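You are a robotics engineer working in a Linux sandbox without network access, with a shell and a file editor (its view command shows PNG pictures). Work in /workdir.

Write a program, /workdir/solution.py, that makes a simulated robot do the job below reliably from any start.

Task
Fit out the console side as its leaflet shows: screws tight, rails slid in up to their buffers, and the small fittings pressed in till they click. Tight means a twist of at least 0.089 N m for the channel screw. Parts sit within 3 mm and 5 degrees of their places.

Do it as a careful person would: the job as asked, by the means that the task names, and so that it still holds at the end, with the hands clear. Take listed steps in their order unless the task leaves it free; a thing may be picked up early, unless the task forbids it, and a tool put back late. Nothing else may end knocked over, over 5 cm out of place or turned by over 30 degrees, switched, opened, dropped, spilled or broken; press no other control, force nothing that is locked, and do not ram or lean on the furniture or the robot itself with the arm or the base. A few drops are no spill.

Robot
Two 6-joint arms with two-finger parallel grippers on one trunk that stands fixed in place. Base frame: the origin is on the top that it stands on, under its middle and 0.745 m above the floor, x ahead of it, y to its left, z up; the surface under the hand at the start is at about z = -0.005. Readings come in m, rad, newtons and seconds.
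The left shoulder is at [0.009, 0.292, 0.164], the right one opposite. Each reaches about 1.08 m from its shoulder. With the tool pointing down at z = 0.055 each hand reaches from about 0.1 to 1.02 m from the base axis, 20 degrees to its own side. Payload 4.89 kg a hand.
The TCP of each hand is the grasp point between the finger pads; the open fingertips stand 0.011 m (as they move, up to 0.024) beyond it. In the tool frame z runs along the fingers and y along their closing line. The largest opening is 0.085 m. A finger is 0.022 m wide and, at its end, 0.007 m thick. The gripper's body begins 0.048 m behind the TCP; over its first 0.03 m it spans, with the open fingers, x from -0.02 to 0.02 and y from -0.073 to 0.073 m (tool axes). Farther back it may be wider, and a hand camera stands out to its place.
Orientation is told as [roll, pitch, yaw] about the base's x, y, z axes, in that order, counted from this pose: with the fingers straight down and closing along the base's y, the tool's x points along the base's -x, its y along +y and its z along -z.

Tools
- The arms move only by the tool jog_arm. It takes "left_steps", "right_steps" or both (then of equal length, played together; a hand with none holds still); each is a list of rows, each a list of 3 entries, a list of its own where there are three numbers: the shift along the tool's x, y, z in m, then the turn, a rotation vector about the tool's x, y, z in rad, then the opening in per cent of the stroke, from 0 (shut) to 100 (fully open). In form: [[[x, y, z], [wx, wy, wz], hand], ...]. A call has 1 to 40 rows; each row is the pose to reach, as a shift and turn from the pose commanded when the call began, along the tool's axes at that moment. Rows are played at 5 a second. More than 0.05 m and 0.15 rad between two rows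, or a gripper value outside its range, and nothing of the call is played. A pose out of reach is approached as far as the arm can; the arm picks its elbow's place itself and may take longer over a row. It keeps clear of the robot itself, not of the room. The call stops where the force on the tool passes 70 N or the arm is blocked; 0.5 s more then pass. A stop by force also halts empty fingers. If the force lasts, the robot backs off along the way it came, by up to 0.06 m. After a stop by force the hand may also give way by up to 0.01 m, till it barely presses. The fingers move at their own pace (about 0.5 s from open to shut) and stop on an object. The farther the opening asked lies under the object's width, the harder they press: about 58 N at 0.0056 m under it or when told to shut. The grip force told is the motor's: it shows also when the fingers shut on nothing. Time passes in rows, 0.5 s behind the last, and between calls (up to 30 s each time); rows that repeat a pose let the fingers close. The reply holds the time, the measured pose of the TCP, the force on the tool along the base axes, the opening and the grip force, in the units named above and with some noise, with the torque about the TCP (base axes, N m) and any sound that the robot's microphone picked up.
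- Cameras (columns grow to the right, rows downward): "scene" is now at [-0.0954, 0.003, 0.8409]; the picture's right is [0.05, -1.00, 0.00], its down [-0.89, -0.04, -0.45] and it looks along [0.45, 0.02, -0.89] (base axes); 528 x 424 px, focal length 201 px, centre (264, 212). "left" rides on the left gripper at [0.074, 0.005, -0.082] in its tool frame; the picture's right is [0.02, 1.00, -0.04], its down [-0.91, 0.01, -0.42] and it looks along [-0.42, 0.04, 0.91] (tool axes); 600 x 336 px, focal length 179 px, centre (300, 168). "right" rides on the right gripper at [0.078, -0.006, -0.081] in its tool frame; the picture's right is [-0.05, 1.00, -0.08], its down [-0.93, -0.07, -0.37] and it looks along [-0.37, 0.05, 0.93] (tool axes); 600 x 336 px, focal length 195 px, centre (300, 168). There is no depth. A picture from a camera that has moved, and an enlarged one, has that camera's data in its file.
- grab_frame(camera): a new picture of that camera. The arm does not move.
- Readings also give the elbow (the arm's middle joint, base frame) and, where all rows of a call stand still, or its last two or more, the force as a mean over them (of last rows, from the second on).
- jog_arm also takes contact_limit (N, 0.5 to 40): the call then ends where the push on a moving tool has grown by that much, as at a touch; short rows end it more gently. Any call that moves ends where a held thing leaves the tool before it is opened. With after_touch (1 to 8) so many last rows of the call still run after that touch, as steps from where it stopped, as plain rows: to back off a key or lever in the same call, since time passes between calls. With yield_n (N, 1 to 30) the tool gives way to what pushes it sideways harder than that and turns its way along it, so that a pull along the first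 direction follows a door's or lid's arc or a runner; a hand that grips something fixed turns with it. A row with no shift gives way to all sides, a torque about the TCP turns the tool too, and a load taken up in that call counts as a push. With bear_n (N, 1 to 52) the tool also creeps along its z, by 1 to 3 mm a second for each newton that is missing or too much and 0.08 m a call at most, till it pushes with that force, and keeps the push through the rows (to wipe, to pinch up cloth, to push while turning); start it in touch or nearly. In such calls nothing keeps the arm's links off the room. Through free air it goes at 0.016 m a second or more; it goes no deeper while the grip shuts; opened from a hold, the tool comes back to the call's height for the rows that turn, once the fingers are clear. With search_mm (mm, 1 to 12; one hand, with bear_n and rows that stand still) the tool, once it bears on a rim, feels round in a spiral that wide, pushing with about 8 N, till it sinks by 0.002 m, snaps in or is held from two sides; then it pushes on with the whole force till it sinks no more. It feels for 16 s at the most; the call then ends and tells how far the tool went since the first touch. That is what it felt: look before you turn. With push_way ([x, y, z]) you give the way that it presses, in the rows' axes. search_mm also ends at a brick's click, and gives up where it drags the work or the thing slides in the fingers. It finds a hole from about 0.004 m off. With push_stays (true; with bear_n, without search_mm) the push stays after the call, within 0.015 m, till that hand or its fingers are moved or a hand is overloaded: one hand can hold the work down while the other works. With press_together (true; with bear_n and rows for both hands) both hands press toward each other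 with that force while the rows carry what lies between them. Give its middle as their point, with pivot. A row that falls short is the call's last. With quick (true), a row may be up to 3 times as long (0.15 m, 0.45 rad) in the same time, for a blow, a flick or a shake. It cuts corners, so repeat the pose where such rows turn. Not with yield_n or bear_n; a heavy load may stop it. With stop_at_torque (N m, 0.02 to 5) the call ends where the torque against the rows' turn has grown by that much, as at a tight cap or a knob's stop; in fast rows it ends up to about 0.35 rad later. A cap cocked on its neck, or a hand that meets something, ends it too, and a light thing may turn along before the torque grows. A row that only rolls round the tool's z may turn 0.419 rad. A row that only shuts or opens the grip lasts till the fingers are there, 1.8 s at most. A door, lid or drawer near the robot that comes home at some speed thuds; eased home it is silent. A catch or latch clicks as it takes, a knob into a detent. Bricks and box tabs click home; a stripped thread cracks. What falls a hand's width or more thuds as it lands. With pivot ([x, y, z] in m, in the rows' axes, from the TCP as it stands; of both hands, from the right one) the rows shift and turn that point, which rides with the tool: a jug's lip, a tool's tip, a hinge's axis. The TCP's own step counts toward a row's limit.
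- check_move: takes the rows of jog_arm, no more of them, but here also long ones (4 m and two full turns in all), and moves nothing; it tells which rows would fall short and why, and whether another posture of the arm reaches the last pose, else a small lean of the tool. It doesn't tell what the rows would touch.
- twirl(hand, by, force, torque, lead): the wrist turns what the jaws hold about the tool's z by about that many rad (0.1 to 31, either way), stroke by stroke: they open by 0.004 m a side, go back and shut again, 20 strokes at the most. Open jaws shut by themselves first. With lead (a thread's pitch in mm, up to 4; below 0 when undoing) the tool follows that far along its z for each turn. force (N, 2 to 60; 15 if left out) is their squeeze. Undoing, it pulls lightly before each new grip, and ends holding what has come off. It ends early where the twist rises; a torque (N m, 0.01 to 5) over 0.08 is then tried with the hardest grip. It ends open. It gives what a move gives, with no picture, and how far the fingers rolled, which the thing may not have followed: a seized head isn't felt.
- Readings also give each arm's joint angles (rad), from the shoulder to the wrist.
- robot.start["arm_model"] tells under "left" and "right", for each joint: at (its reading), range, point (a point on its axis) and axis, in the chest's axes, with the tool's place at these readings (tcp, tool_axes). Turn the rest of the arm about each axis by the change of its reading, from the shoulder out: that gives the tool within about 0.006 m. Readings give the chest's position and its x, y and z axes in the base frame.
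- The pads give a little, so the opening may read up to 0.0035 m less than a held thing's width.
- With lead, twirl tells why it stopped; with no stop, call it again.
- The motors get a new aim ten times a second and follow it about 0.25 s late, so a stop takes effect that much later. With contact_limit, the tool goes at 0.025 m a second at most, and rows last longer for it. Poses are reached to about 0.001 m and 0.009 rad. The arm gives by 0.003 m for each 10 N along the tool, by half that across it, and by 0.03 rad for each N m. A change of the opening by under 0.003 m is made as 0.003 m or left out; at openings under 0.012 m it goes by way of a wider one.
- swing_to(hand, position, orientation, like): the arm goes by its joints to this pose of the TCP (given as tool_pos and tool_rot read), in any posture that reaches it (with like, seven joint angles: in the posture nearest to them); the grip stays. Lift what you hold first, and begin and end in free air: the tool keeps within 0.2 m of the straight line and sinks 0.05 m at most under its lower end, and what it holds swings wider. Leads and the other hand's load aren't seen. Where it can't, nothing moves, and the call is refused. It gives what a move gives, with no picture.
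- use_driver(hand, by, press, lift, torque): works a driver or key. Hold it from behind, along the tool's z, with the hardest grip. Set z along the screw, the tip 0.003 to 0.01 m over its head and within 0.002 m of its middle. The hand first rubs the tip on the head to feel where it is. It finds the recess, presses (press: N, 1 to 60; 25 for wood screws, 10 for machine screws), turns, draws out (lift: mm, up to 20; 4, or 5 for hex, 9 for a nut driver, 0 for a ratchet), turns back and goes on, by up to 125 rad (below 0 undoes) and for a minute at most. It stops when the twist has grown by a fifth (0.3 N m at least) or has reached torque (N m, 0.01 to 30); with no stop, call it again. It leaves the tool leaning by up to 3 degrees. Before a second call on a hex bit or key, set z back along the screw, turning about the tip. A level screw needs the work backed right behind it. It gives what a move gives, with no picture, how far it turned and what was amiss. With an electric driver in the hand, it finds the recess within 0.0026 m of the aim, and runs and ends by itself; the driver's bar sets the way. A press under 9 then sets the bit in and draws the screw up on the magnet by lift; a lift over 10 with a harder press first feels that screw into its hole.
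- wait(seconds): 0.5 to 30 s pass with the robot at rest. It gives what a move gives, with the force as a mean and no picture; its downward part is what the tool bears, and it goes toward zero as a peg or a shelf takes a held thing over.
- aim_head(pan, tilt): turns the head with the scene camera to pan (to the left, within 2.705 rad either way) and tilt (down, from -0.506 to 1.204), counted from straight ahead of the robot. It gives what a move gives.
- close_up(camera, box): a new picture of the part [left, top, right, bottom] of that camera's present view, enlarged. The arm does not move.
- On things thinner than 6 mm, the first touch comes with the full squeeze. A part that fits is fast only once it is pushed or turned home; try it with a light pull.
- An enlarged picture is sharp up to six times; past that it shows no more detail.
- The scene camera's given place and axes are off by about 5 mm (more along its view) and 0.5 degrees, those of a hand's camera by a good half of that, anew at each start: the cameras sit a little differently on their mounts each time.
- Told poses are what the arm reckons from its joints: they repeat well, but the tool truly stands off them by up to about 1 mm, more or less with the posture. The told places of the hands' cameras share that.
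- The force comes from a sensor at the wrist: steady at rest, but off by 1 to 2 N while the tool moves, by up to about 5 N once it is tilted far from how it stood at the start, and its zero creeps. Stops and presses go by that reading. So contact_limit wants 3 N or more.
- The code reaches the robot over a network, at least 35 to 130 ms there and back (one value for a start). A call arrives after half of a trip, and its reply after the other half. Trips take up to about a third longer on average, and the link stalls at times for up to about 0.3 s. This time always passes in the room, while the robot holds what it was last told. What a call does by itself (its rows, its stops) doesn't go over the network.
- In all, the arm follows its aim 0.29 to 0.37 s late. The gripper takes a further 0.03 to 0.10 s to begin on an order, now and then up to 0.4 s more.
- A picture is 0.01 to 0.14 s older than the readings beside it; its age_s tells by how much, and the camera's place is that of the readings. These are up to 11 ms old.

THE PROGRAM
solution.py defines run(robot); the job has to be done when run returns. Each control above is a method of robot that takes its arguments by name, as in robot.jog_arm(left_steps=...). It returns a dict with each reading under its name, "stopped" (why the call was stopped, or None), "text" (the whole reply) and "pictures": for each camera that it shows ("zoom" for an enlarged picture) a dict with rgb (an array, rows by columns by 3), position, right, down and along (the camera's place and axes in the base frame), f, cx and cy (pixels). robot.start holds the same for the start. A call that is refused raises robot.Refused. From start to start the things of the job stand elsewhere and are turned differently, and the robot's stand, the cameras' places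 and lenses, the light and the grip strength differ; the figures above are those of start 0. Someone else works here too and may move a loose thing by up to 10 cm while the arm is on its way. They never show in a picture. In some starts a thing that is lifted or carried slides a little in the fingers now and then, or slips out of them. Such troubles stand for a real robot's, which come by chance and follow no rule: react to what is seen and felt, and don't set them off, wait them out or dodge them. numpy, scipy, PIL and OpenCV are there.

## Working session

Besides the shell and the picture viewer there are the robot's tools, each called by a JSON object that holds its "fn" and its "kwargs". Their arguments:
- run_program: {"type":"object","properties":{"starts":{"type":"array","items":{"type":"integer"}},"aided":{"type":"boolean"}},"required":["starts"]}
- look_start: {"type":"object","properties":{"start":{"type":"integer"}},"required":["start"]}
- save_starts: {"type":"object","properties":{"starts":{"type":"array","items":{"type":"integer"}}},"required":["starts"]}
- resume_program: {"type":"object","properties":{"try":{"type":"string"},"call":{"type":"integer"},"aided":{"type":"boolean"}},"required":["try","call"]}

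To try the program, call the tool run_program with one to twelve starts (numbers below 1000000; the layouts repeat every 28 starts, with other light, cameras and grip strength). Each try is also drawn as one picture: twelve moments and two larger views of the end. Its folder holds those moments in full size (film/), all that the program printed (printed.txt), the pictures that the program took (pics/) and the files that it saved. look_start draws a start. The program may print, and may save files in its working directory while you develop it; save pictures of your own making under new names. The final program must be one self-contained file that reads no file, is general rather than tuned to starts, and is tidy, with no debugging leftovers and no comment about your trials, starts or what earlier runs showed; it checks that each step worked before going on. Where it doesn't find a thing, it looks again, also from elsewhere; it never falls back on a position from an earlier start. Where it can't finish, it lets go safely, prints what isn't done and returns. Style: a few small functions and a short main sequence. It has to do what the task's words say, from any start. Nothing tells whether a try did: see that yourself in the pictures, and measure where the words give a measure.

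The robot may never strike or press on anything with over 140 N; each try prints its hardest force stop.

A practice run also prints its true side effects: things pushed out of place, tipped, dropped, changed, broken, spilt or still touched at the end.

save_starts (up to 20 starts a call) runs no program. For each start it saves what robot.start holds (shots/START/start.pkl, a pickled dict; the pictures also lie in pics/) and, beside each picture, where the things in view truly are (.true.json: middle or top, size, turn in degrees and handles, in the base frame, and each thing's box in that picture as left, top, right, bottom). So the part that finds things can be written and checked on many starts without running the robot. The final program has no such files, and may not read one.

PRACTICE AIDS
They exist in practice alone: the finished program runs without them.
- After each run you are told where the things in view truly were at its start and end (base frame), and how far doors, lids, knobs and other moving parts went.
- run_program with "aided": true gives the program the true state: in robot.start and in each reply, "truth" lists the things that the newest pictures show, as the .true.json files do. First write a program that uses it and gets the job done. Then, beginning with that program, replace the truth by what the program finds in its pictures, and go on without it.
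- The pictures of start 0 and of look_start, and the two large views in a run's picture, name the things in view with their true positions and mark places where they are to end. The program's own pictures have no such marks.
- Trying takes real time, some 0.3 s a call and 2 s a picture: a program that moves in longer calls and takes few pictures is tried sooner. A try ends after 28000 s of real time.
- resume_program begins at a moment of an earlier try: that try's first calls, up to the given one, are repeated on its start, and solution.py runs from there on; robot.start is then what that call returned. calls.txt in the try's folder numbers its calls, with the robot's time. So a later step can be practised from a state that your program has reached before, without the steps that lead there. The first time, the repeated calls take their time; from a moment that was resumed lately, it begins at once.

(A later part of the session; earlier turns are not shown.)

{"fn": "run_program", "kwargs": {"starts": [33,43,60], "aided": true}}

```text
start 33: the program ran to its end; ended at 1331 s after 869 calls; force stops 0; side effects: none; picture: runs/055_start33/film.png
truly, at the start (base frame, m): runner channel middle [0.234, 0.343, 0.009], turned -95.0 degrees; runner rail middle [0.427, 0.362, 0.018], turned -87.0 degrees; runner channel middle [0.344, 0.316, 0.009], turned -95.0 degrees; runner rail middle [0.492, 0.3, 0.018], turned -96.0 degrees; runner buffer middle [0.266, -0.221, 0.023], turned -87.0 degrees; release catch middle [0.304, -0.266, 0.017], turned -98.0 degrees; panel clip middle [0.252, -0.32, 0.017], turned -8.0 degrees; runner buffer middle [0.257, -0.273, 0.023], turned -88.0 degrees; release catch middle [0.291, -0.356, 0.017],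 turned -98.0 degrees; panel clip middle [0.243, -0.384, 0.017], turned -8.0 degrees; cross screwdriver middle [0.448, -0.322, 0.097], turned -109.0 degrees; console side leaflet middle [0.608, 0.065, 0.129], turned -94.0 degrees; electric cross screwdriver middle [0.42, -0.401, 0.155], turned -109.0 degrees; tool block middle [0.435, -0.361, 0.031], turned -109.0 degrees; electric cross screwdriver shaft middle [0.421, -0.401, 0.051], turned to 0.1 degrees (shut 0.0, open 360.0); console side middle [0.323, 0.004, 0.029], turned -98.0 degrees
truly, at the end (base frame, m): runner channel middle [0.37, 0.018, 0.042], turned -98.0 degrees; runner rail middle [0.37, 0.027, 0.054], turned -98.0 degrees; runner channel middle [0.281, 0.031, 0.042], turned -98.0 degrees; runner rail middle [0.282, 0.04, 0.054], turned -98.0 degrees; runner buffer middle [0.265, -0.081, 0.051], turned -98.0 degrees; release catch middle [0.289, 0.09, 0.058], turned -98.0 degrees; panel clip middle [0.259, -0.119, 0.043], turned 82.0 degrees; runner buffer middle [0.353, -0.094, 0.051], turned -98.0 degrees; release catch middle [0.377, 0.077, 0.058], turned -98.0 degrees; panel clip middle [0.348, -0.132, 0.043], turned 82.0 degrees; fluted dowel middle [0.444, 0.098, 0.041], turned -98.0 degrees; fluted dowel middle [0.428, -0.011, 0.041], turned -97.0 degrees; fluted dowel middle [0.412, -0.12, 0.041], turned -97.0 degrees; console side leaflet middle [0.608, 0.065, 0.129], turned -94.0 degrees; console side middle [0.322, 0.004, 0.029], turned -98.0 degrees; cross screwdriver middle [0.448, -0.322, 0.097], turned -109.0 degrees
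truly, parts that move: electric cross screwdriver shaft turns from 0 (shut) to 360 (open) degrees: 0.1 at the start, -7499.5 to 0.1 on the way, -7499.5 at the end; way bar (green end pushed in: it drives in; red: o slides from -5 (shut) to 5 (open) mm: 5 at the start, 5 to 5 on the way, 5 at the end
#450 STOP stopped in row 4 (left hand): the held thing left the tool; the commanded pose is now the measured one
#450 TROUBLE the left arm was stopped in row 4 (left hand): the held thing left the tool; the commanded pose is n
The console side is fitted out.
calls 869 cpu 71 real 1443

start 43: the program ran to its end; ended at 1259 s after 835 calls; force stops 0; side effects: none; picture: runs/055_start43/film.png
truly, at the start (base frame, m): runner channel middle [0.135, 0.233, 0.004], turned -65.0 degrees; runner rail middle [0.304, 0.28, 0.014], turned -83.0 degrees; runner channel middle [0.217, 0.26, 0.004], turned -71.0 degrees; runner rail middle [0.386, 0.286, 0.014], turned -86.0 degrees; runner buffer middle [0.366, -0.267, 0.018], turned -101.0 degrees; release catch middle [0.39, -0.322, 0.013], turned -79.0 degrees; panel clip middle [0.358, -0.39, 0.013], turned 11.0 degrees; runner buffer middle [0.334, -0.304, 0.018], turned -73.0 degrees; release catch middle [0.407, -0.41, 0.013], turned -79.0 degrees; panel clip middle [0.371, -0.453, 0.013], turned 11.0 degrees; channel screw middle [0.294, -0.31, 0.01], turned -79.0 degrees; channel screw middle [0.303, -0.359, 0.01], turned -79.0 degrees; channel screw middle [0.313, -0.409, 0.01], turned -79.0 degrees; channel screw middle [0.323, -0.458, 0.01], turned -79.0 degrees; fluted dowel middle [0.247, -0.294, 0.011], turned -79.0 degrees; fluted dowel middle [0.278, -0.451, 0.011], turned -79.0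 degrees
truly, at the end (base frame, m): runner channel middle [0.358, -0.031, 0.037], turned -79.0 degrees; runner rail middle [0.268, -0.04, 0.049], turned -79.0 degrees; runner channel middle [0.27, -0.049, 0.037], turned -79.0 degrees; runner rail middle [0.356, -0.023, 0.049], turned -79.0 degrees; runner buffer middle [0.292, -0.16, 0.047], turned -79.0 degrees; release catch middle [0.259, 0.009, 0.053], turned -79.0 degrees; panel clip middle [0.299, -0.198, 0.039], turned 101.0 degrees; runner buffer middle [0.38, -0.142, 0.047], turned -79.0 degrees; release catch middle [0.347, 0.027, 0.053], turned -79.0 degrees; panel clip middle [0.388, -0.181, 0.039], turned 101.0 degrees; channel screw middle [0.257, 0.02, 0.032], turned -115.0 degrees; fluted dowel middle [0.402, 0.068, 0.036], turned -79.0 degrees; fluted dowel middle [0.423, -0.04, 0.036], turned -78.0 degrees; console side leaflet middle [0.591, 0.039, 0.124], turned -72.0 degrees; console side middle [0.318, -0.061, 0.025], turned -79.0 degrees; cross screwdriver middle [0.608, -0.267, 0.093], turned -115.0 degrees
truly, parts that move: way bar (green end pushed in: it drives in; red: o slides from -5 (shut) to 5 (open) mm: 5 at the start, 5 to 5 on the way, 5 at the end
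The console side is fitted out.
calls 835 cpu 67 real 1390

start 60: the program ran to its end; ended at 1369 s after 927 calls; force stops 0; side effects: none; picture: runs/055_start60/film.png
truly, at the start (base frame, m): runner channel middle [0.186, 0.399, 0.004], turned -81.0 degrees; runner rail middle [0.324, 0.408, 0.013], turned -81.0 degrees; runner channel middle [0.256, 0.406, 0.004], turned -85.0 degrees; runner rail middle [0.398, 0.459, 0.012], turned -62.0 degrees; runner buffer middle [0.265, -0.145, 0.018], turned -86.0 degrees; release catch middle [0.327, -0.193, 0.012], turned -87.0 degrees; panel clip middle [0.287, -0.255, 0.012], turned 3.0 degrees; runner buffer middle [0.284, -0.185, 0.018], turned -95.0 degrees; release catch middle [0.332, -0.283, 0.012], turned -87.0 degrees; panel clip middle [0.29, -0.32, 0.012], turned 3.0 degrees; channel screw middle [0.234, -0.168, 0.009], turned -87.0 degrees; channel screw middle [0.237, -0.218, 0.009], turned -87.0 degrees; channel screw middle [0.239, -0.268, 0.009], turned -87.0 degrees; channel screw middle [0.242, -0.318, 0.009], turned -87.0 degrees; fluted dowel middle [0.189, -0.146, 0.01], turned -87.0 degrees; fluted dowel middle [0.192, -0.186, 0.01], turned -87.0 degrees
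truly, at the end (base frame, m): runner channel middle [0.335, 0.099, 0.037], turned -87.0 degrees; runner rail middle [0.246, 0.104, 0.049], turned -87.0 degrees; runner channel middle [0.245, 0.094, 0.037], turned -87.0 degrees; runner rail middle [0.335, 0.109, 0.049], turned -87.0 degrees; runner buffer middle [0.342, -0.014, 0.046], turned -87.0 degrees; release catch middle [0.243, 0.153, 0.053], turned -87.0 degrees; panel clip middle [0.254, -0.058, 0.039], turned 93.0 degrees; runner buffer middle [0.252, -0.019, 0.047], turned -87.0 degrees; release catch middle [0.332, 0.158, 0.053], turned -87.0 degrees; panel clip middle [0.344, -0.052, 0.039], turned 94.0 degrees; channel screw middle [0.242, 0.164, 0.032], turned -127.0 degrees; fluted dowel middle [0.392, 0.192, 0.036], turned -74.0 degrees; fluted dowel middle [0.398, 0.082, 0.036], turned -48.0 degrees; fluted dowel middle [0.405, -0.028, 0.036], turned -83.0 degrees; console side leaflet middle [0.584, 0.176, 0.124], turned -92.0 degrees; console side middle [0.292, 0.076, 0.024], turned -87.0 degrees
truly, parts that move: way bar (green end pushed in: it drives in; red: o slides from -5 (shut) to 5 (open) mm: 5 at the start, 5 to 5 on the way, 5 at the end
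#125 STOP stopped in row 6 (left hand): the held thing left the tool; the commanded pose is now the measured one
#125 TROUBLE the left arm was stopped in row 6 (left hand): the held thing left the tool; the commanded pose is n
#402 not taken buffer w36.4 False
The console side is fitted out.
calls 927 cpu 97 real 1548
```

```bash
cd /workdir && ls && wc -l src/*.py && cat build.sh
```

```text
__pycache__
bak
build.sh
dev
mont.py
pics
runs
shots
solution.py
src
start0
  273 src/a_base.py
  120 src/b_panel.py
  107 src/c_parts.py
  222 src/d_sight.py
  156 src/f_room.py
  235 src/g_look.py
  268 src/h_fetch.py
  204 src/h_fit.py
   89 src/i_driver.py
   87 src/j_main.py
 1761 total
#!/bin/bash
# build.sh [dev main]
cd /workdir; cat src/*.py > solution.py
if [ -n "$1" ]; then cat dev/common.py "$@" >> solution.py; fi
python3 -m py_compile solution.py
```

```bash
cd /workdir && cat src/a_base.py src/j_main.py
```

```text
"""Fits out the console side: channels, screws, buffers, rails, catches, clips, dowels.

Poses are 4 x 4 matrices in the base frame. Lengths are in millimetres, save at the robot's interface.
"""
import dataclasses
import functools
import itertools

import cv2
import numpy as np
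from scipy.optimize import least_squares
from scipy.spatial import ConvexHull
from scipy.spatial.transform import Rotation


class Trouble(Exception):
    """A step did not work out."""


# ---------------------------------------------------------------- geometry

def shift(x=0.0, y=0.0, z=0.0):
    pose = np.eye(4)
    pose[:3, 3] = x, y, z
    return pose


def turn(x=0.0, y=0.0, z=0.0):
    """A turn by a rotation vector in degrees."""
    pose = np.eye(4)
    pose[:3, :3] = cv2.Rodrigues(np.radians([x, y, z]))[0]
    return pose


def from_six(six):
    return shift(*six[:3]) @ turn(*six[3:])


def to_six(pose):
    return np.r_[pose[:3, 3], Rotation.from_matrix(pose[:3, :3]).as_rotvec(degrees=True)]


def apply(pose, points):
    return np.asarray(points, float) @ pose[:3, :3].T + pose[:3, 3]


def gap(a, b):
    """Distance and angle between two poses."""
    six = to_six(inv(a) @ b)
    return norm(six[:3]), norm(six[3:])


def heading(pose):
    return np.degrees(np.arctan2(pose[1, 0], pose[0, 0]))


def at_height(pose, z):
    return shift(z=z - pose[2, 3]) @ pose


def blend(a, b, share):
    return a @ from_six(share * to_six(inv(a) @ b))


def in_steps(poses, step):
    """The way from the first pose through the others, in steps of at most that length and 8 degrees."""
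    path = []
    for start, end in zip(poses, poses[1:]):
        count = int(max(np.divide(gap(start, end), (step, 8))) + 0.99)
        path += [blend(start, end, (k + 1) / count) for k in range(count)]
    return path


inv, norm = np.linalg.inv, np.linalg.norm
DOWN = np.diag([-1.0, 1.0, -1.0, 1.0])  # the tool pointing down, its camera on the -x side


# ---------------------------------------------------------------- pictures

class View:
    """A picture with the pose of its camera."""

    def __init__(self, picture, correction=np.eye(4), white=1.0, screens=()):
        self.rgb = (np.asarray(picture["rgb"]) / white).astype(np.float32)
        self.screens = list(screens)  # solids that may hide a part of a thing
        self.f = picture["f"]
        self.centre = np.array([picture["cx"], picture["cy"]]) - 0.5
        self.size = np.array(self.rgb.shape[1::-1])
        axes = np.column_stack([picture[k] for k in ("right", "down", "along")])
        self.told = shift(*1000 * np.asarray(picture["position"]))
        self.told[:3, :3] = Rotation.from_matrix(axes).as_matrix()
        self.pose = self.told @ correction

    def project(self, points):
        local = apply(inv(self.pose), points)
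        return self.centre + self.f * local[..., :2] / np.maximum(local[..., 2:], 1.0)

    def on_level(self, pixels, z):
        """Where the rays through the pixels meet the level z."""
        flat = (np.asarray(pixels) - self.centre) / self.f
        rays = flat @ self.pose[:3, :2].T + self.pose[:3, 2]
        return self.pose[:3, 3] + rays * (z - self.pose[2, 3]) / np.minimum(rays[..., 2:], -1e-3)

    def sample(self, image, pixels):
        """The values at the pixels of an image that has the picture's size."""
        rows = np.float32(pixels).reshape(-1, pixels.shape[-2], 2)
        values = cv2.remap(image, rows, None, cv2.INTER_LINEAR, borderMode=cv2.BORDER_REPLICATE)
        return values.reshape(pixels.shape[:-1] + image.shape[2:])

    def shows(self, pixels, margin=2):
        return np.all((pixels >= margin) & (pixels <= self.size - 1 - margin), axis=-1)

    def box_round(self, points, margin):
        """The box to enlarge so that it shows the points, six times at the most."""
        pixels = np.clip(self.project(points).reshape(-1, 2), 0, self.size)
        low, high = pixels.min(0) - margin, pixels.max(0) + margin
        half = self.size * np.clip(((high - low) / self.size).max(), 1 / 6, 0.98) / 2
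        middle = np.clip((low + high) / 2, half, self.size - half)
        return [int(round(v)) for v in (*(middle - half), *(middle + half))]


# ---------------------------------------------------------------- hands

STROKE = 85.0
SHOULDER = np.array([60.0, 420.0, 164.0])  # on the left arm's first axis


def tip_reach(width):
    """How far the fingertips stand beyond the TCP at this opening."""
    return np.sqrt(57.15 ** 2 - (width / 2 - 5.5) ** 2) - 33.15


@dataclasses.dataclass
class Load:
    kind: object
    pose: np.ndarray  # in the tool's frame
    width: float
    home: np.ndarray  # the pose that it was taken from


class Hand:
    """One arm with its gripper and its camera."""

    def __init__(self, robot, name):
        self.robot, self.name, self.side = robot, name, 1 if name == "left" else -1
        self.reply = robot.start
        self.aim = self.pose
        self.neutral = turn(z=-45 * self.side) @ DOWN  # from here the wrist can roll either way
        self.opening = STROKE
        self.wide = View(robot.start["pictures"][name])
        self.mount = inv(self.pose) @ self.wide.told
        self.correction, self.white = np.eye(4), 1.0
        self.panel = None  # as this arm reckons it
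        self.load = None
        self.clicked = False

    def read(self, what):
        return np.asarray(self.reply[f"{self.name}_{what}"], float)

    @property
    def pose(self):
        pose = shift(*1000 * self.read("tool_pos"))
        pose[:3, :3] = Rotation.from_euler("xyz", self.read("tool_rot")).as_matrix()
        return pose @ DOWN

    @property
    def width(self):
        return 1000 * float(self.read("gripper_width"))

    @property
    def load_pose(self):
        return self.pose @ self.load.pose

    def with_load_at(self, pose):
        return pose @ inv(self.load.pose)

    def steps(self, poses):
        """The poses as rows for this arm, with turns that run on past half a circle."""
        rows, way = [], np.zeros(3)
        for six in (to_six(inv(self.aim) @ pose) for pose in poses):
            other_way = six[3:] * (1 - 360 / max(norm(six[3:]), 1e-9))
            way = other_way if norm(other_way - way) < norm(six[3:] - way) else six[3:]
            rows.append([(six[:3] / 1000).tolist(), np.radians(way).tolist(), 100 * self.opening / STROKE])
        return {f"{self.name}_steps": rows}

    def reaches(self, *poses):
        """Whether the arm can go through the poses without meeting the robot itself or a joint's end."""
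        try:
            text = self.robot.check_move(**self.steps(poses))["text"]
        except self.robot.Refused:
            return False
        return "every row is in reach" in text

    def jog(self, *poses, step=35.0, rows=0, **options):
        """Goes through the poses and stays for some rows. Tells why it stopped early, if it did."""
        path = in_steps((self.aim,) + poses, step)
        path += [poses[-1]] * max(rows, 1 - len(path))
        for k in range(0, len(path), 40):
            part = path[k:k + 40]
            self.reply = self.robot.jog_arm(**self.steps(part), **options)
            self.aim = self.pose if self.reply["stopped"] or "bear_n" in options else part[-1]
            self.clicked |= "snap" in self.reply["text"]
            if self.reply["stopped"]:
                break
        return self.reply["stopped"]

    def move(self, *poses, step=35.0, rows=0):
        """Goes through the poses in free air."""
        for _ in range(3):
            if self.jog(*poses, step=step, rows=rows):
                raise Trouble(f"the {self.name} arm was {self.reply['stopped']}")
            distance, angle = gap(poses[-1], self.pose)
            if distance < 2 and angle < 1:
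                return
            self.aim, poses = self.pose, poses[-1:]
            if norm(self.read("contact_force")) > 14:
                break
        raise Trouble(f"the {self.name} arm does not get to its aim")

    def lift(self, height, step=35.0):
        self.move(shift(z=height) @ self.aim, step=step)

    def back_off(self):
        """Draws the fingers back and up, as far as the arm can."""
        back = self.aim @ shift(z=-15)
        self.jog(back, shift(z=25) @ back, rows=2)
        if gap(self.aim, self.pose)[0] > 2:
            self.aim = self.pose

    def bear(self, force, *poses, **options):
        """Bears down with a force in newtons, aiming a little inward since the arm gives outward under it."""
        out = complex(*self.pose[:2, 3] - SHOULDER[:2] * (1, self.side))
        inward = -0.18 * np.exp(1j * (np.angle(out) + self.side * np.arcsin(134 / abs(out))))
        way = np.array([inward.real, inward.imag, -1]) @ self.aim[:3, :3]
        return self.jog(*poses, bear_n=force, push_way=(way / norm(way)).tolist(), **options)

    def feel_for_hole(self, reach):
        """Rubs the load round on what it touches. Tells whether it is in a hole then."""
        return "sank" in str(self.bear(10, self.aim, rows=2, search_mm=reach))

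    def rub(self, force, radius):
        """Bears down while going twice round a small circle."""
        self.bear(force, *(shift(radius * np.cos(a), radius * np.sin(a)) @ self.aim for a in range(13)), self.aim, rows=3)

    def press(self, *forces):
        """Presses straight down with one force after the other, till something clicks."""
        spot = self.pose[:2, 3]
        for force in forces:
            if not self.clicked:
                astray = self.pose[:2, 3] - spot - 0.15 * self.read("contact_force")[:2]
                self.bear(force, shift(*-astray * (norm(astray) > 0.5)) @ self.aim, rows=6)

    def settle(self):
        self.reply = self.robot.wait(seconds=0.5)

    def grip(self, opening):
        self.opening = float(np.clip(opening, 0, STROKE))
        self.jog(self.aim, rows=2)

    def check_grip(self):
        if abs(self.width - self.load.width) > 2:
            raise Trouble(f"the {self.load.kind.name} has slipped")

    def glance(self):
        return self.look(self.pose[:3, 3], self.wide.size[0])

    def look(self, points, margin):
        """A picture from the hand's camera, enlarged round the points."""
        self.wide.pose = self.pose @ self.mount @ self.correction
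        picture = self.robot.close_up(camera=self.name, box=self.wide.box_round(points, margin))["pictures"]["zoom"]
        return View(picture, self.correction, self.white, finger_solids(self.pose, self.width))




# ---------------------------------------------------------------- the job

LEFT_PARK = shift(400, 350, 560) @ DOWN


def get_bearings(robot, left, right):
    """Finds the panel, sets both hands' cameras true on it, and notes what lies about."""
    rough, white = find_panel(robot)
    left.white = right.white = white
    left.move(at_height(left.aim, 360), at_height(LEFT_PARK, 400), LEFT_PARK)
    right.move(at_height(OFF_PARK, 330), shift(*rough[:2, 3] + (80, 0), 330) @ DOWN)
    calibrate(right, rough)
    right.move(at_height(right.aim, 330), OFF_PARK, PARK)
    room = Room(right.panel, right.panel @ inv(rough))
    find_leaflet(room, right)
    find_driver(room, right)
    left.move(shift(380, 150, 330) @ DOWN)
    calibrate(left, right.panel)
    room.panel = left.panel
    survey(room, left, Room.FIXTURES["tray"], OVER_TRAY[0], [BUFFER, CATCH, CLIP, SCREW])
    survey(room, left, RACK, OVER_RACK[0], [RAIL, CHANNEL])
    return room


def follow_panel(room, hand, other, view):
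    """Notes for both hands how the panel has shifted in its jig."""
    spots = view.on_level(dark_spots(view), room.panel[2, 3])
    holes, seen = np.nonzero(norm(apply(room.panel, HOLES)[:, None] - spots, axis=2) < 5)
    if len(holes) >= 4:
        drift = inv(room.panel) @ lay_flat(HOLES[holes], spots[seen])
        for thing in room.things:
            if thing.fitted:
                thing.pose = room.panel @ drift @ inv(room.panel) @ thing.pose
        room.panel = hand.panel = hand.panel @ drift
        other.panel = other.panel @ drift


def take_stock(room, hand, other, kind):
    """Takes the pictures that will tell what has changed if a thing gets lost, and follows the panel."""
    room.lookouts, room.sockets, room.misses, hand.opening = [], [], [], STROKE
    for x, y in ((-290, 30), (-150, 0), (0, -20)) if kind.long else ((190, 50), (185, -80), (0, -20)):
        if room.face(hand, apply(room.panel, (x, y, 0)), 260):
            room.lookouts.append((hand.aim, hand.glance()))
    follow_panel(room, hand, other, hand.look(apply(room.panel, HOLES), 8))


def fit_all(room, hand, kind):
    for seat in hand.panel @ SEATS[kind]:
        fit_part(room, hand, kind, seat)
    for thing in room.loose(kind):
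        room.dismiss(thing)


def stand_down(hand):
    """Sets down what the hand may still hold, and draws the hand clear of the work."""
    hand.settle()
    hand.aim = hand.pose
    if hand.load and hand.width > 3:
        hand.jog(at_height(hand.aim, 0), contact_limit=6, step=5)
        release(hand)
    if hand.pose[2, 3] < 300:
        hand.back_off()
        hand.opening = STROKE
        hand.jog(shift(z=75) @ hand.aim)


def run(robot):
    left, right = Hand(robot, "left"), Hand(robot, "right")
    to_do = list(SEATS)
    try:
        room = get_bearings(robot, left, right)
        while to_do:
            take_stock(room, left, right, to_do[0])
            fit_all(room, left, to_do[0])
            if to_do[0] is SCREW:
                take_stock(room, left, right, DRIVER)
                tighten_screws(room, right, left)
            if to_do[0] in (CATCH, DOWEL):
                reseat_rails(room, left, 1.0 if to_do[0] is CATCH else 1.8)
            to_do.pop(0)
        print("The console side is fitted out.")
    except (Trouble, robot.Refused) as trouble:
        print(f"Stopped: {trouble}. Not done: the fitting of each " + ", ".join(kind.name for kind in to_do) + ".")
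    stand_down(right)
    stand_down(left)
```

```bash
cd /workdir && cat src/h_fetch.py
```

```text
# ---------------------------------------------------------------- fetching things

RAIL_LET_GO = 120  # how far short of its seat the fingers leave a rail
FREE_SPOTS = ((120, -88), (-55, -95), (55, -95), (120, 88), (-55, 95), (55, 95), (128, 0))  # on the panel
RESTS = {  # the pitches and spins at which to put down a thing that cannot be righted in one go, the best first
    SCREW: [(pitch, ROUND) for pitch in (78, 120, 60, 150, 180)],
    DOWEL: [(pitch, ROUND) for pitch in (90, 120, 60, 150)],
    BUFFER: [(pitch, (0, 90, 180, 270)) for pitch in (90, 120, 60, 180)],
    CLIP: [(pitch, (90, 270)) for pitch in (90, 120, 60, 180)] + [(90, (0, 180))],
    CATCH: [(90, (180,)), (90, (0,)), (90, (90, 270)), (171, (0, 180)), (135, (90, 270)), (45, (90, 270))],
}


def hold_at(x, tips, width, lean=0.0, side=0.0):
    """The tool's pose in a thing's frame, with the fingertips at x and at the level `tips`."""
    return (shift(x, 0, tips + 6 * abs(np.sin(np.radians(lean)))) @ turn(y=lean) @ turn(z=side)
            @ shift(z=tip_reach(width)) @ DOWN)


def way_in(kind, seat):
    """The first and the last pose of a thing as the fingers put it in."""
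    if kind is RAIL:
        return [seat @ shift(x, 0, 0.5) for x in (-240, -RAIL_LET_GO)]
    return [shift(z=z) @ seat for z in (30, 0 if kind.long else 0.4 * kind.entry - 1)]


@dataclasses.dataclass(eq=False)
class Grasp:
    cost: float
    thing: Thing
    pose: np.ndarray  # the thing's, turned as suits the hold
    hold: np.ndarray  # the tool's pose in the thing's frame
    width: float
    opening: float
    square: bool = True  # the pads lie flat on the thing, so that it keeps its posture

    def way(self):
        """The tool's poses before, at and after the grip."""
        tool = self.pose @ self.hold
        return tool @ shift(z=-60), tool, tool @ shift(z=-60) if self.opening == STROKE else shift(z=70) @ tool


def usual_grasps(thing):
    """Grasps from above. The last ones are for a thing close to the robot's foot: with the pads' corners, and from wide open."""
    kind = thing.kind
    for (choice, x), rise, lean, side in itertools.product(
            enumerate(kind.spots), (0, 3), kind.leans, (0,) if 180 in kind.turns else (0, 180)):
        camera_low = max(0, (lean if side else -lean) - 20)
        cost = abs(lean) + 3 * camera_low + 6 * choice + 8 * rise
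        ways = [(cost, hold_at(x, kind.tips + rise, kind.width, lean, side), kind.width + 10)]
        if abs(lean) > 20 and not (rise or camera_low):
            corner = hold_at(x + 5 * np.sign(lean), kind.tips - 1, kind.width, lean, side)
            ways += [(cost + 500, corner, kind.width + 10), (cost + 1000, corner, STROKE)]
        for (cost, hold, opening), spin in itertools.product(ways, kind.turns):
            yield Grasp(cost, thing, thing.pose @ turn(z=spin), hold, kind.width, opening)


def odd_grasps(room, thing):
    """Grasps of a thing that lies anyhow or in a tight spot: along any level axis, from low down, near the pads' corners."""
    kind = thing.kind
    poses = [thing.pose] + [thing.pose @ kind.end_for_end] * (kind is DOWEL)
    levels = [kind.tips + 4] + [kind.middle[2], kind.bounds[0][2] + 4] * thing.stray
    for pose, (rank, level) in itertools.product(poses, enumerate(levels)):
        for (choice, axis), side in itertools.product(enumerate([*pose[:3, :3].T, *room.panel[:3, :2].T]), (1, -1)):
            if abs(axis[2]) > 0.4:
                continue
            axis, nub = side * axis, apply(pose, (0, 0, level))
            span = (apply(pose, kind.corners) - nub) @ axis
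            frame = (shift(*nub + axis * (span.max() + span.min()) / 2) @ turn(z=np.degrees(np.arctan2(-axis[0], axis[1])))
                     @ turn(x=np.degrees(np.arcsin(axis[2]))))
            width, square = np.ptp(span), choice < 2 or kind.turns == ROUND and abs(axis @ pose[:3, 2]) < 0.07
            for lean, aside, deep in itertools.product((0, 15, -15, 30, -30, 45, -45, 60, 70), range(-8, 9, 4), (6, 4, 2.5)):
                tool = frame @ turn(y=lean) @ shift(aside, 0, tip_reach(width) - deep) @ DOWN
                cost = (200 + max(lean, -2 * lean) / 2 + 3 * abs(aside) - 8 * deep
                        + 30 * rank + 50 * choice * (not square))
                yield Grasp(cost, thing, pose, inv(pose) @ tool, width, width + 8, square)


def grasps(room, hand, things):
    """The grasps of the things that leave room for the hand, the handiest first."""
    options = []
    for rank, thing in enumerate(sorted(things, key=lambda thing: gap(thing.pose, hand.aim)[0])):
        odd = not thing.kind.long and (thing.stray or thing.kind in (CATCH, CLIP))
        for grasp in [*(usual_grasps(thing) if thing.pose[2, 2] > 0.8 else ()), *(odd_grasps(room, thing) if odd else ())]:
            yaw = heading(turn(z=40 + 40 * hand.side) @ grasp.pose @ grasp.hold @ DOWN)
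            alike = [abs(miss.pose @ miss.hold - grasp.pose @ grasp.hold).max(0) < (0.3, 0.3, 0.3, 8) for miss in room.misses]
            grasp.cost += abs(yaw) / 12 + 3 * rank + 300 * sum(map(all, alike))
            options.append(grasp)
    for grasp in sorted(options, key=lambda grasp: grasp.cost):
        way = grasp.way()
        if all(room.spare(hand, tool, opening, grasp.thing, stretch=8 * (grasp.opening == STROKE)) >= 0
               for tool, opening in [(way[1], grasp.width)] + [(tool, grasp.opening) for tool in way]):
            yield grasp


def way_to_hub(room, hand, kind):
    """The way up and over the panel, from where plans are tried out."""
    hub = shift(*room.panel[:3, 3] + (0, 0, kind.tips + 130)) @ hand.neutral
    return room.above(hand, hand.aim, hub), hub


def first_plan(room, hand, things, places):
    """The handiest grasp by which the arm can take one of the things to one of the places, and that place."""
    kind, refused = things[0].kind, set()
    steep, (top, neutral) = 0.25 if kind is DRIVER else 0.66, way_to_hub(room, hand, kind)
    for grasp in grasps(room, hand, things):
        ways = [[pose @ grasp.hold for pose in way_in(kind, place)] for place in places]
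        spares = [min(3, *(room.spare(hand, tool, grasp.width + 6, grasp.thing) for tool in way))
                  if way[0][2, 2] < -steep and (grasp.square or place[2, 2] < 0.9) else -1 for place, way in zip(places, ways)]
        turns = [gap(place, grasp.pose)[1] + 0.1 * abs(heading(turn(z=70 * hand.side) @ way[0] @ DOWN))
                 for place, way in zip(places, ways)]
        best = np.argmin([np.inf if spare < 0 else angle - 40 * spare for spare, angle in zip(spares, turns)])
        taking, putting = grasp.way(), ways[best]
        postures = np.round([taking[0][:3, :3], putting[0][:3, :3]], 1).tobytes()
        if spares[best] < 0 or grasp.thing.stray and postures in refused:
            continue
        hub_out, hub_in = (shift(*(neutral - tool)[:3, 3]) @ tool for tool in (taking[0], putting[0]))
        if abs(hand.width - grasp.opening) > 3:
            hand.grip(grasp.opening)
        if hand.reaches(top, neutral, hub_out, *taking, hub_out, hub_in, *putting):
            return grasp, places[best]
        refused.add(postures)
    return None


def lying_at(kind, place, pitch, spins):
    """The poses of a thing that rests on a place with its top pitched toward the place's x."""
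    poses = [turn(y=pitch) @ turn(z=spin) @ shift(*-kind.middle) for spin in spins]
    return [place @ shift(z=-apply(pose, kind.corners)[:, 2].min()) @ pose for pose in poses]


def plan_detour(room, hand, thing, seats):
    """A plan to put a stray thing in its socket, or else on the panel so that it can be taken on from there."""
    kind = thing.kind
    sockets = [shift(z=kind.sunk / 3) @ pose @ turn(z=a) for pose in room.sockets[:2] for a in {0, 180, *kind.turns}]
    plan = sockets and first_plan(room, hand, [thing], sockets)
    if plan or not any(grasps(room, hand, [thing])):
        return plan
    places = []
    for (x, y), yaw in itertools.product(FREE_SPOTS, (-135, 180, -90, 135, -45, 90, 0)):
        place = room.panel @ shift(x, y) @ turn(z=yaw)
        laid = [Thing(kind, lying_at(kind, place @ turn(z=a), *RESTS[kind][0])[0], stray=True) for a in (-6, 6)]
        if gap(place, thing.pose)[0] > 30 and all(first_plan(room, hand, [one], seats + sockets) for one in laid):
            places.append(place)
        if len(places) == 3:
            break
    for rest, place in itertools.product(RESTS[kind], places):
        plan = plan or first_plan(room, hand, [thing], lying_at(kind, place, *rest))
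    return plan


def plan_grasp(room, hand, kind, seat):
    """Chooses a loose thing, a stray one first, with a grasp and a goal for it, and opens the fingers."""
    top, hub = way_to_hub(room, hand, kind)
    if not hand.reaches(top, hub):
        room.travel(hand, hub)
    strays, seats = [thing for thing in room.loose(kind) if thing.stray], [seat @ turn(z=a) for a in kind.turns]
    others = [thing for thing in room.loose(kind) if not thing.stray]
    plan = strays and (first_plan(room, hand, strays, seats) or not kind.long and plan_detour(room, hand, strays[0], seats))
    plan = plan or others and first_plan(room, hand, others, seats)
    if plan:
        plan[0].thing.pose, hand.opening = plan[0].pose, plan[0].opening
    return plan or (None, None)


def take(room, hand, grasp):
    """Closes in on a thing, watching that it stays, and grips it. Tells whether the hand has it."""
    thing, hold, kind = grasp.thing, grasp.hold, grasp.thing.kind
    over = kind.bounds[1][2] - kind.tips
    way = room.way(hand, thing.pose @ hold @ shift(z=-over - 45), level=kind.tips + 70)
    if not way:
        room.misses.append(grasp)
        return False
    hand.move(*way, rows=3)
    for back, tolerance in ((over + 5, 5.0), (0, 2.0)):
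        before = thing.pose
        if not (spot(room, hand, thing) or thing.stray or kind is DOWEL):  # of these, the grip tells
            room.dismiss(thing)
            return False
        distance, angle = gap(before @ shift(*hold[:3, 3] * kind.long), thing.pose @ shift(*hold[:3, 3] * kind.long))
        if distance > tolerance or angle > (4 if thing.stray else 2) * tolerance:
            thing.jumps += 1
            if thing.jumps > 2:
                room.dismiss(thing)
            return False
        touched = hand.jog(thing.pose @ hold @ shift(z=-back), contact_limit=10, step=4.5, rows=2 * bool(back))
        if touched and gap(thing.pose @ hold, hand.pose)[0] > 2.5:
            room.misses.append(grasp)
            if thing.stray:
                room.dismiss(thing)
            return False
    hand.grip(grasp.width + 4)
    hand.grip(0)
    room.dismiss(thing)
    if abs(hand.width + 0.3 - grasp.width) > 2 if grasp.square else hand.width < 3:
        hand.grip(max(hand.width + 8, grasp.opening))
        room.misses.append(grasp)
        return False
    held = inv(hold)
    held[[0, 2], 3] = apply(inv(hand.pose), thing.pose[:3, 3])[[0, 2]]
    hand.load = Load(kind, held, hand.width, thing.pose)
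    return True


def draw_out(hand):
    """Lifts the load out of its holder: straight up, or else giving way toward the wrist as little as may be."""
    entry, back = hand.load.kind.entry, -hand.aim[:2, 2] / max(norm(hand.aim[:2, 2]), 0.1)
    for give in (0, 3, 4, 5, 6, 8, 10):
        way = [shift(*share * give * back, z) @ hand.aim for share, z in ((0.7, 0.4 * entry), (1, entry), (4, entry + 10))]
        if hand.reaches(*in_steps([hand.aim] + way, 5)):
            return hand.move(*way, step=5)
    raise Trouble(f"the {hand.load.kind.name} cannot be lifted")


def release(hand):
    hand.grip(hand.width + 7)
    hand.load = None


def set_down(room, hand, place):
    """Lets go of the load in its socket or on a resting place, and looks how it has come to lie."""
    kind = hand.load.kind
    room.travel(hand, hand.with_load_at(shift(z=kind.entry + 12) @ place), step=25)
    hand.jog(hand.with_load_at(shift(z=-1) @ place), contact_limit=5, step=1.5)
    if place[2, 2] > 0.99 and not kind.long:
        hand.feel_for_hole(4)
    release(hand)
    hand.back_off()
    room.lost = not locate(room, hand, kind, place @ shift(*kind.middle))


def fetch(room, hand, kind, seat):
    """Takes a thing for the seat, first moving it if it cannot be held as it lies. Gives the pose that it is to get."""
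    for _ in range(12):
        search(room, hand, kind)
        grasp, goal = plan_grasp(room, hand, kind, seat)
        if not grasp:
            for thing in {*room.loose(kind), *room.loose(DOWEL)}:
                room.dismiss(thing)
            room.dismissed.clear()
            break
        if not take(room, hand, grasp):
            hand.back_off()
            continue
        room.lost = True  # until it is put somewhere
        if not grasp.thing.stray:
            room.sockets.append(grasp.thing.pose)
        draw_out(hand)
        if gap(goal, seat)[0] < 1:
            return goal
        set_down(room, hand, goal)
    raise Trouble(f"the {kind.name} cannot be gripped")


def check_load(hand):
    """Looks how the thing sits in the fingers, where it may have slid."""
    hand.check_grip()
    kind, guess = hand.load.kind, hand.load_pose
    view = hand.look(apply(guess, kind.corners), 15)
    grip = guess @ shift(*apply(inv(hand.load.pose), (0, 0, tip_reach(hand.width) - 4)))
    spreads = (((0, 0.6, 0.5, 0, 3, 0.6), (10, 0.6, 4, 0, 4, 0.6), (0, -8, 8, -16, 16)) if kind.long
               else ((0, 0.3, 0.4, 0, 0, 0), (0, 0.3, 5, 0, 0, 0)))
    pose, clear = refit(kind, [view], guess, grip, *spreads)
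    slide, ray = (pose - guess)[:3, 3], (grip - view.pose)[:3, 3]
    if clear > PLAIN and (kind.long or clear > 0.8 and norm(np.cross(slide, ray)) > 1.3 * norm(ray)):
        hand.load.pose = inv(hand.pose) @ pose
```

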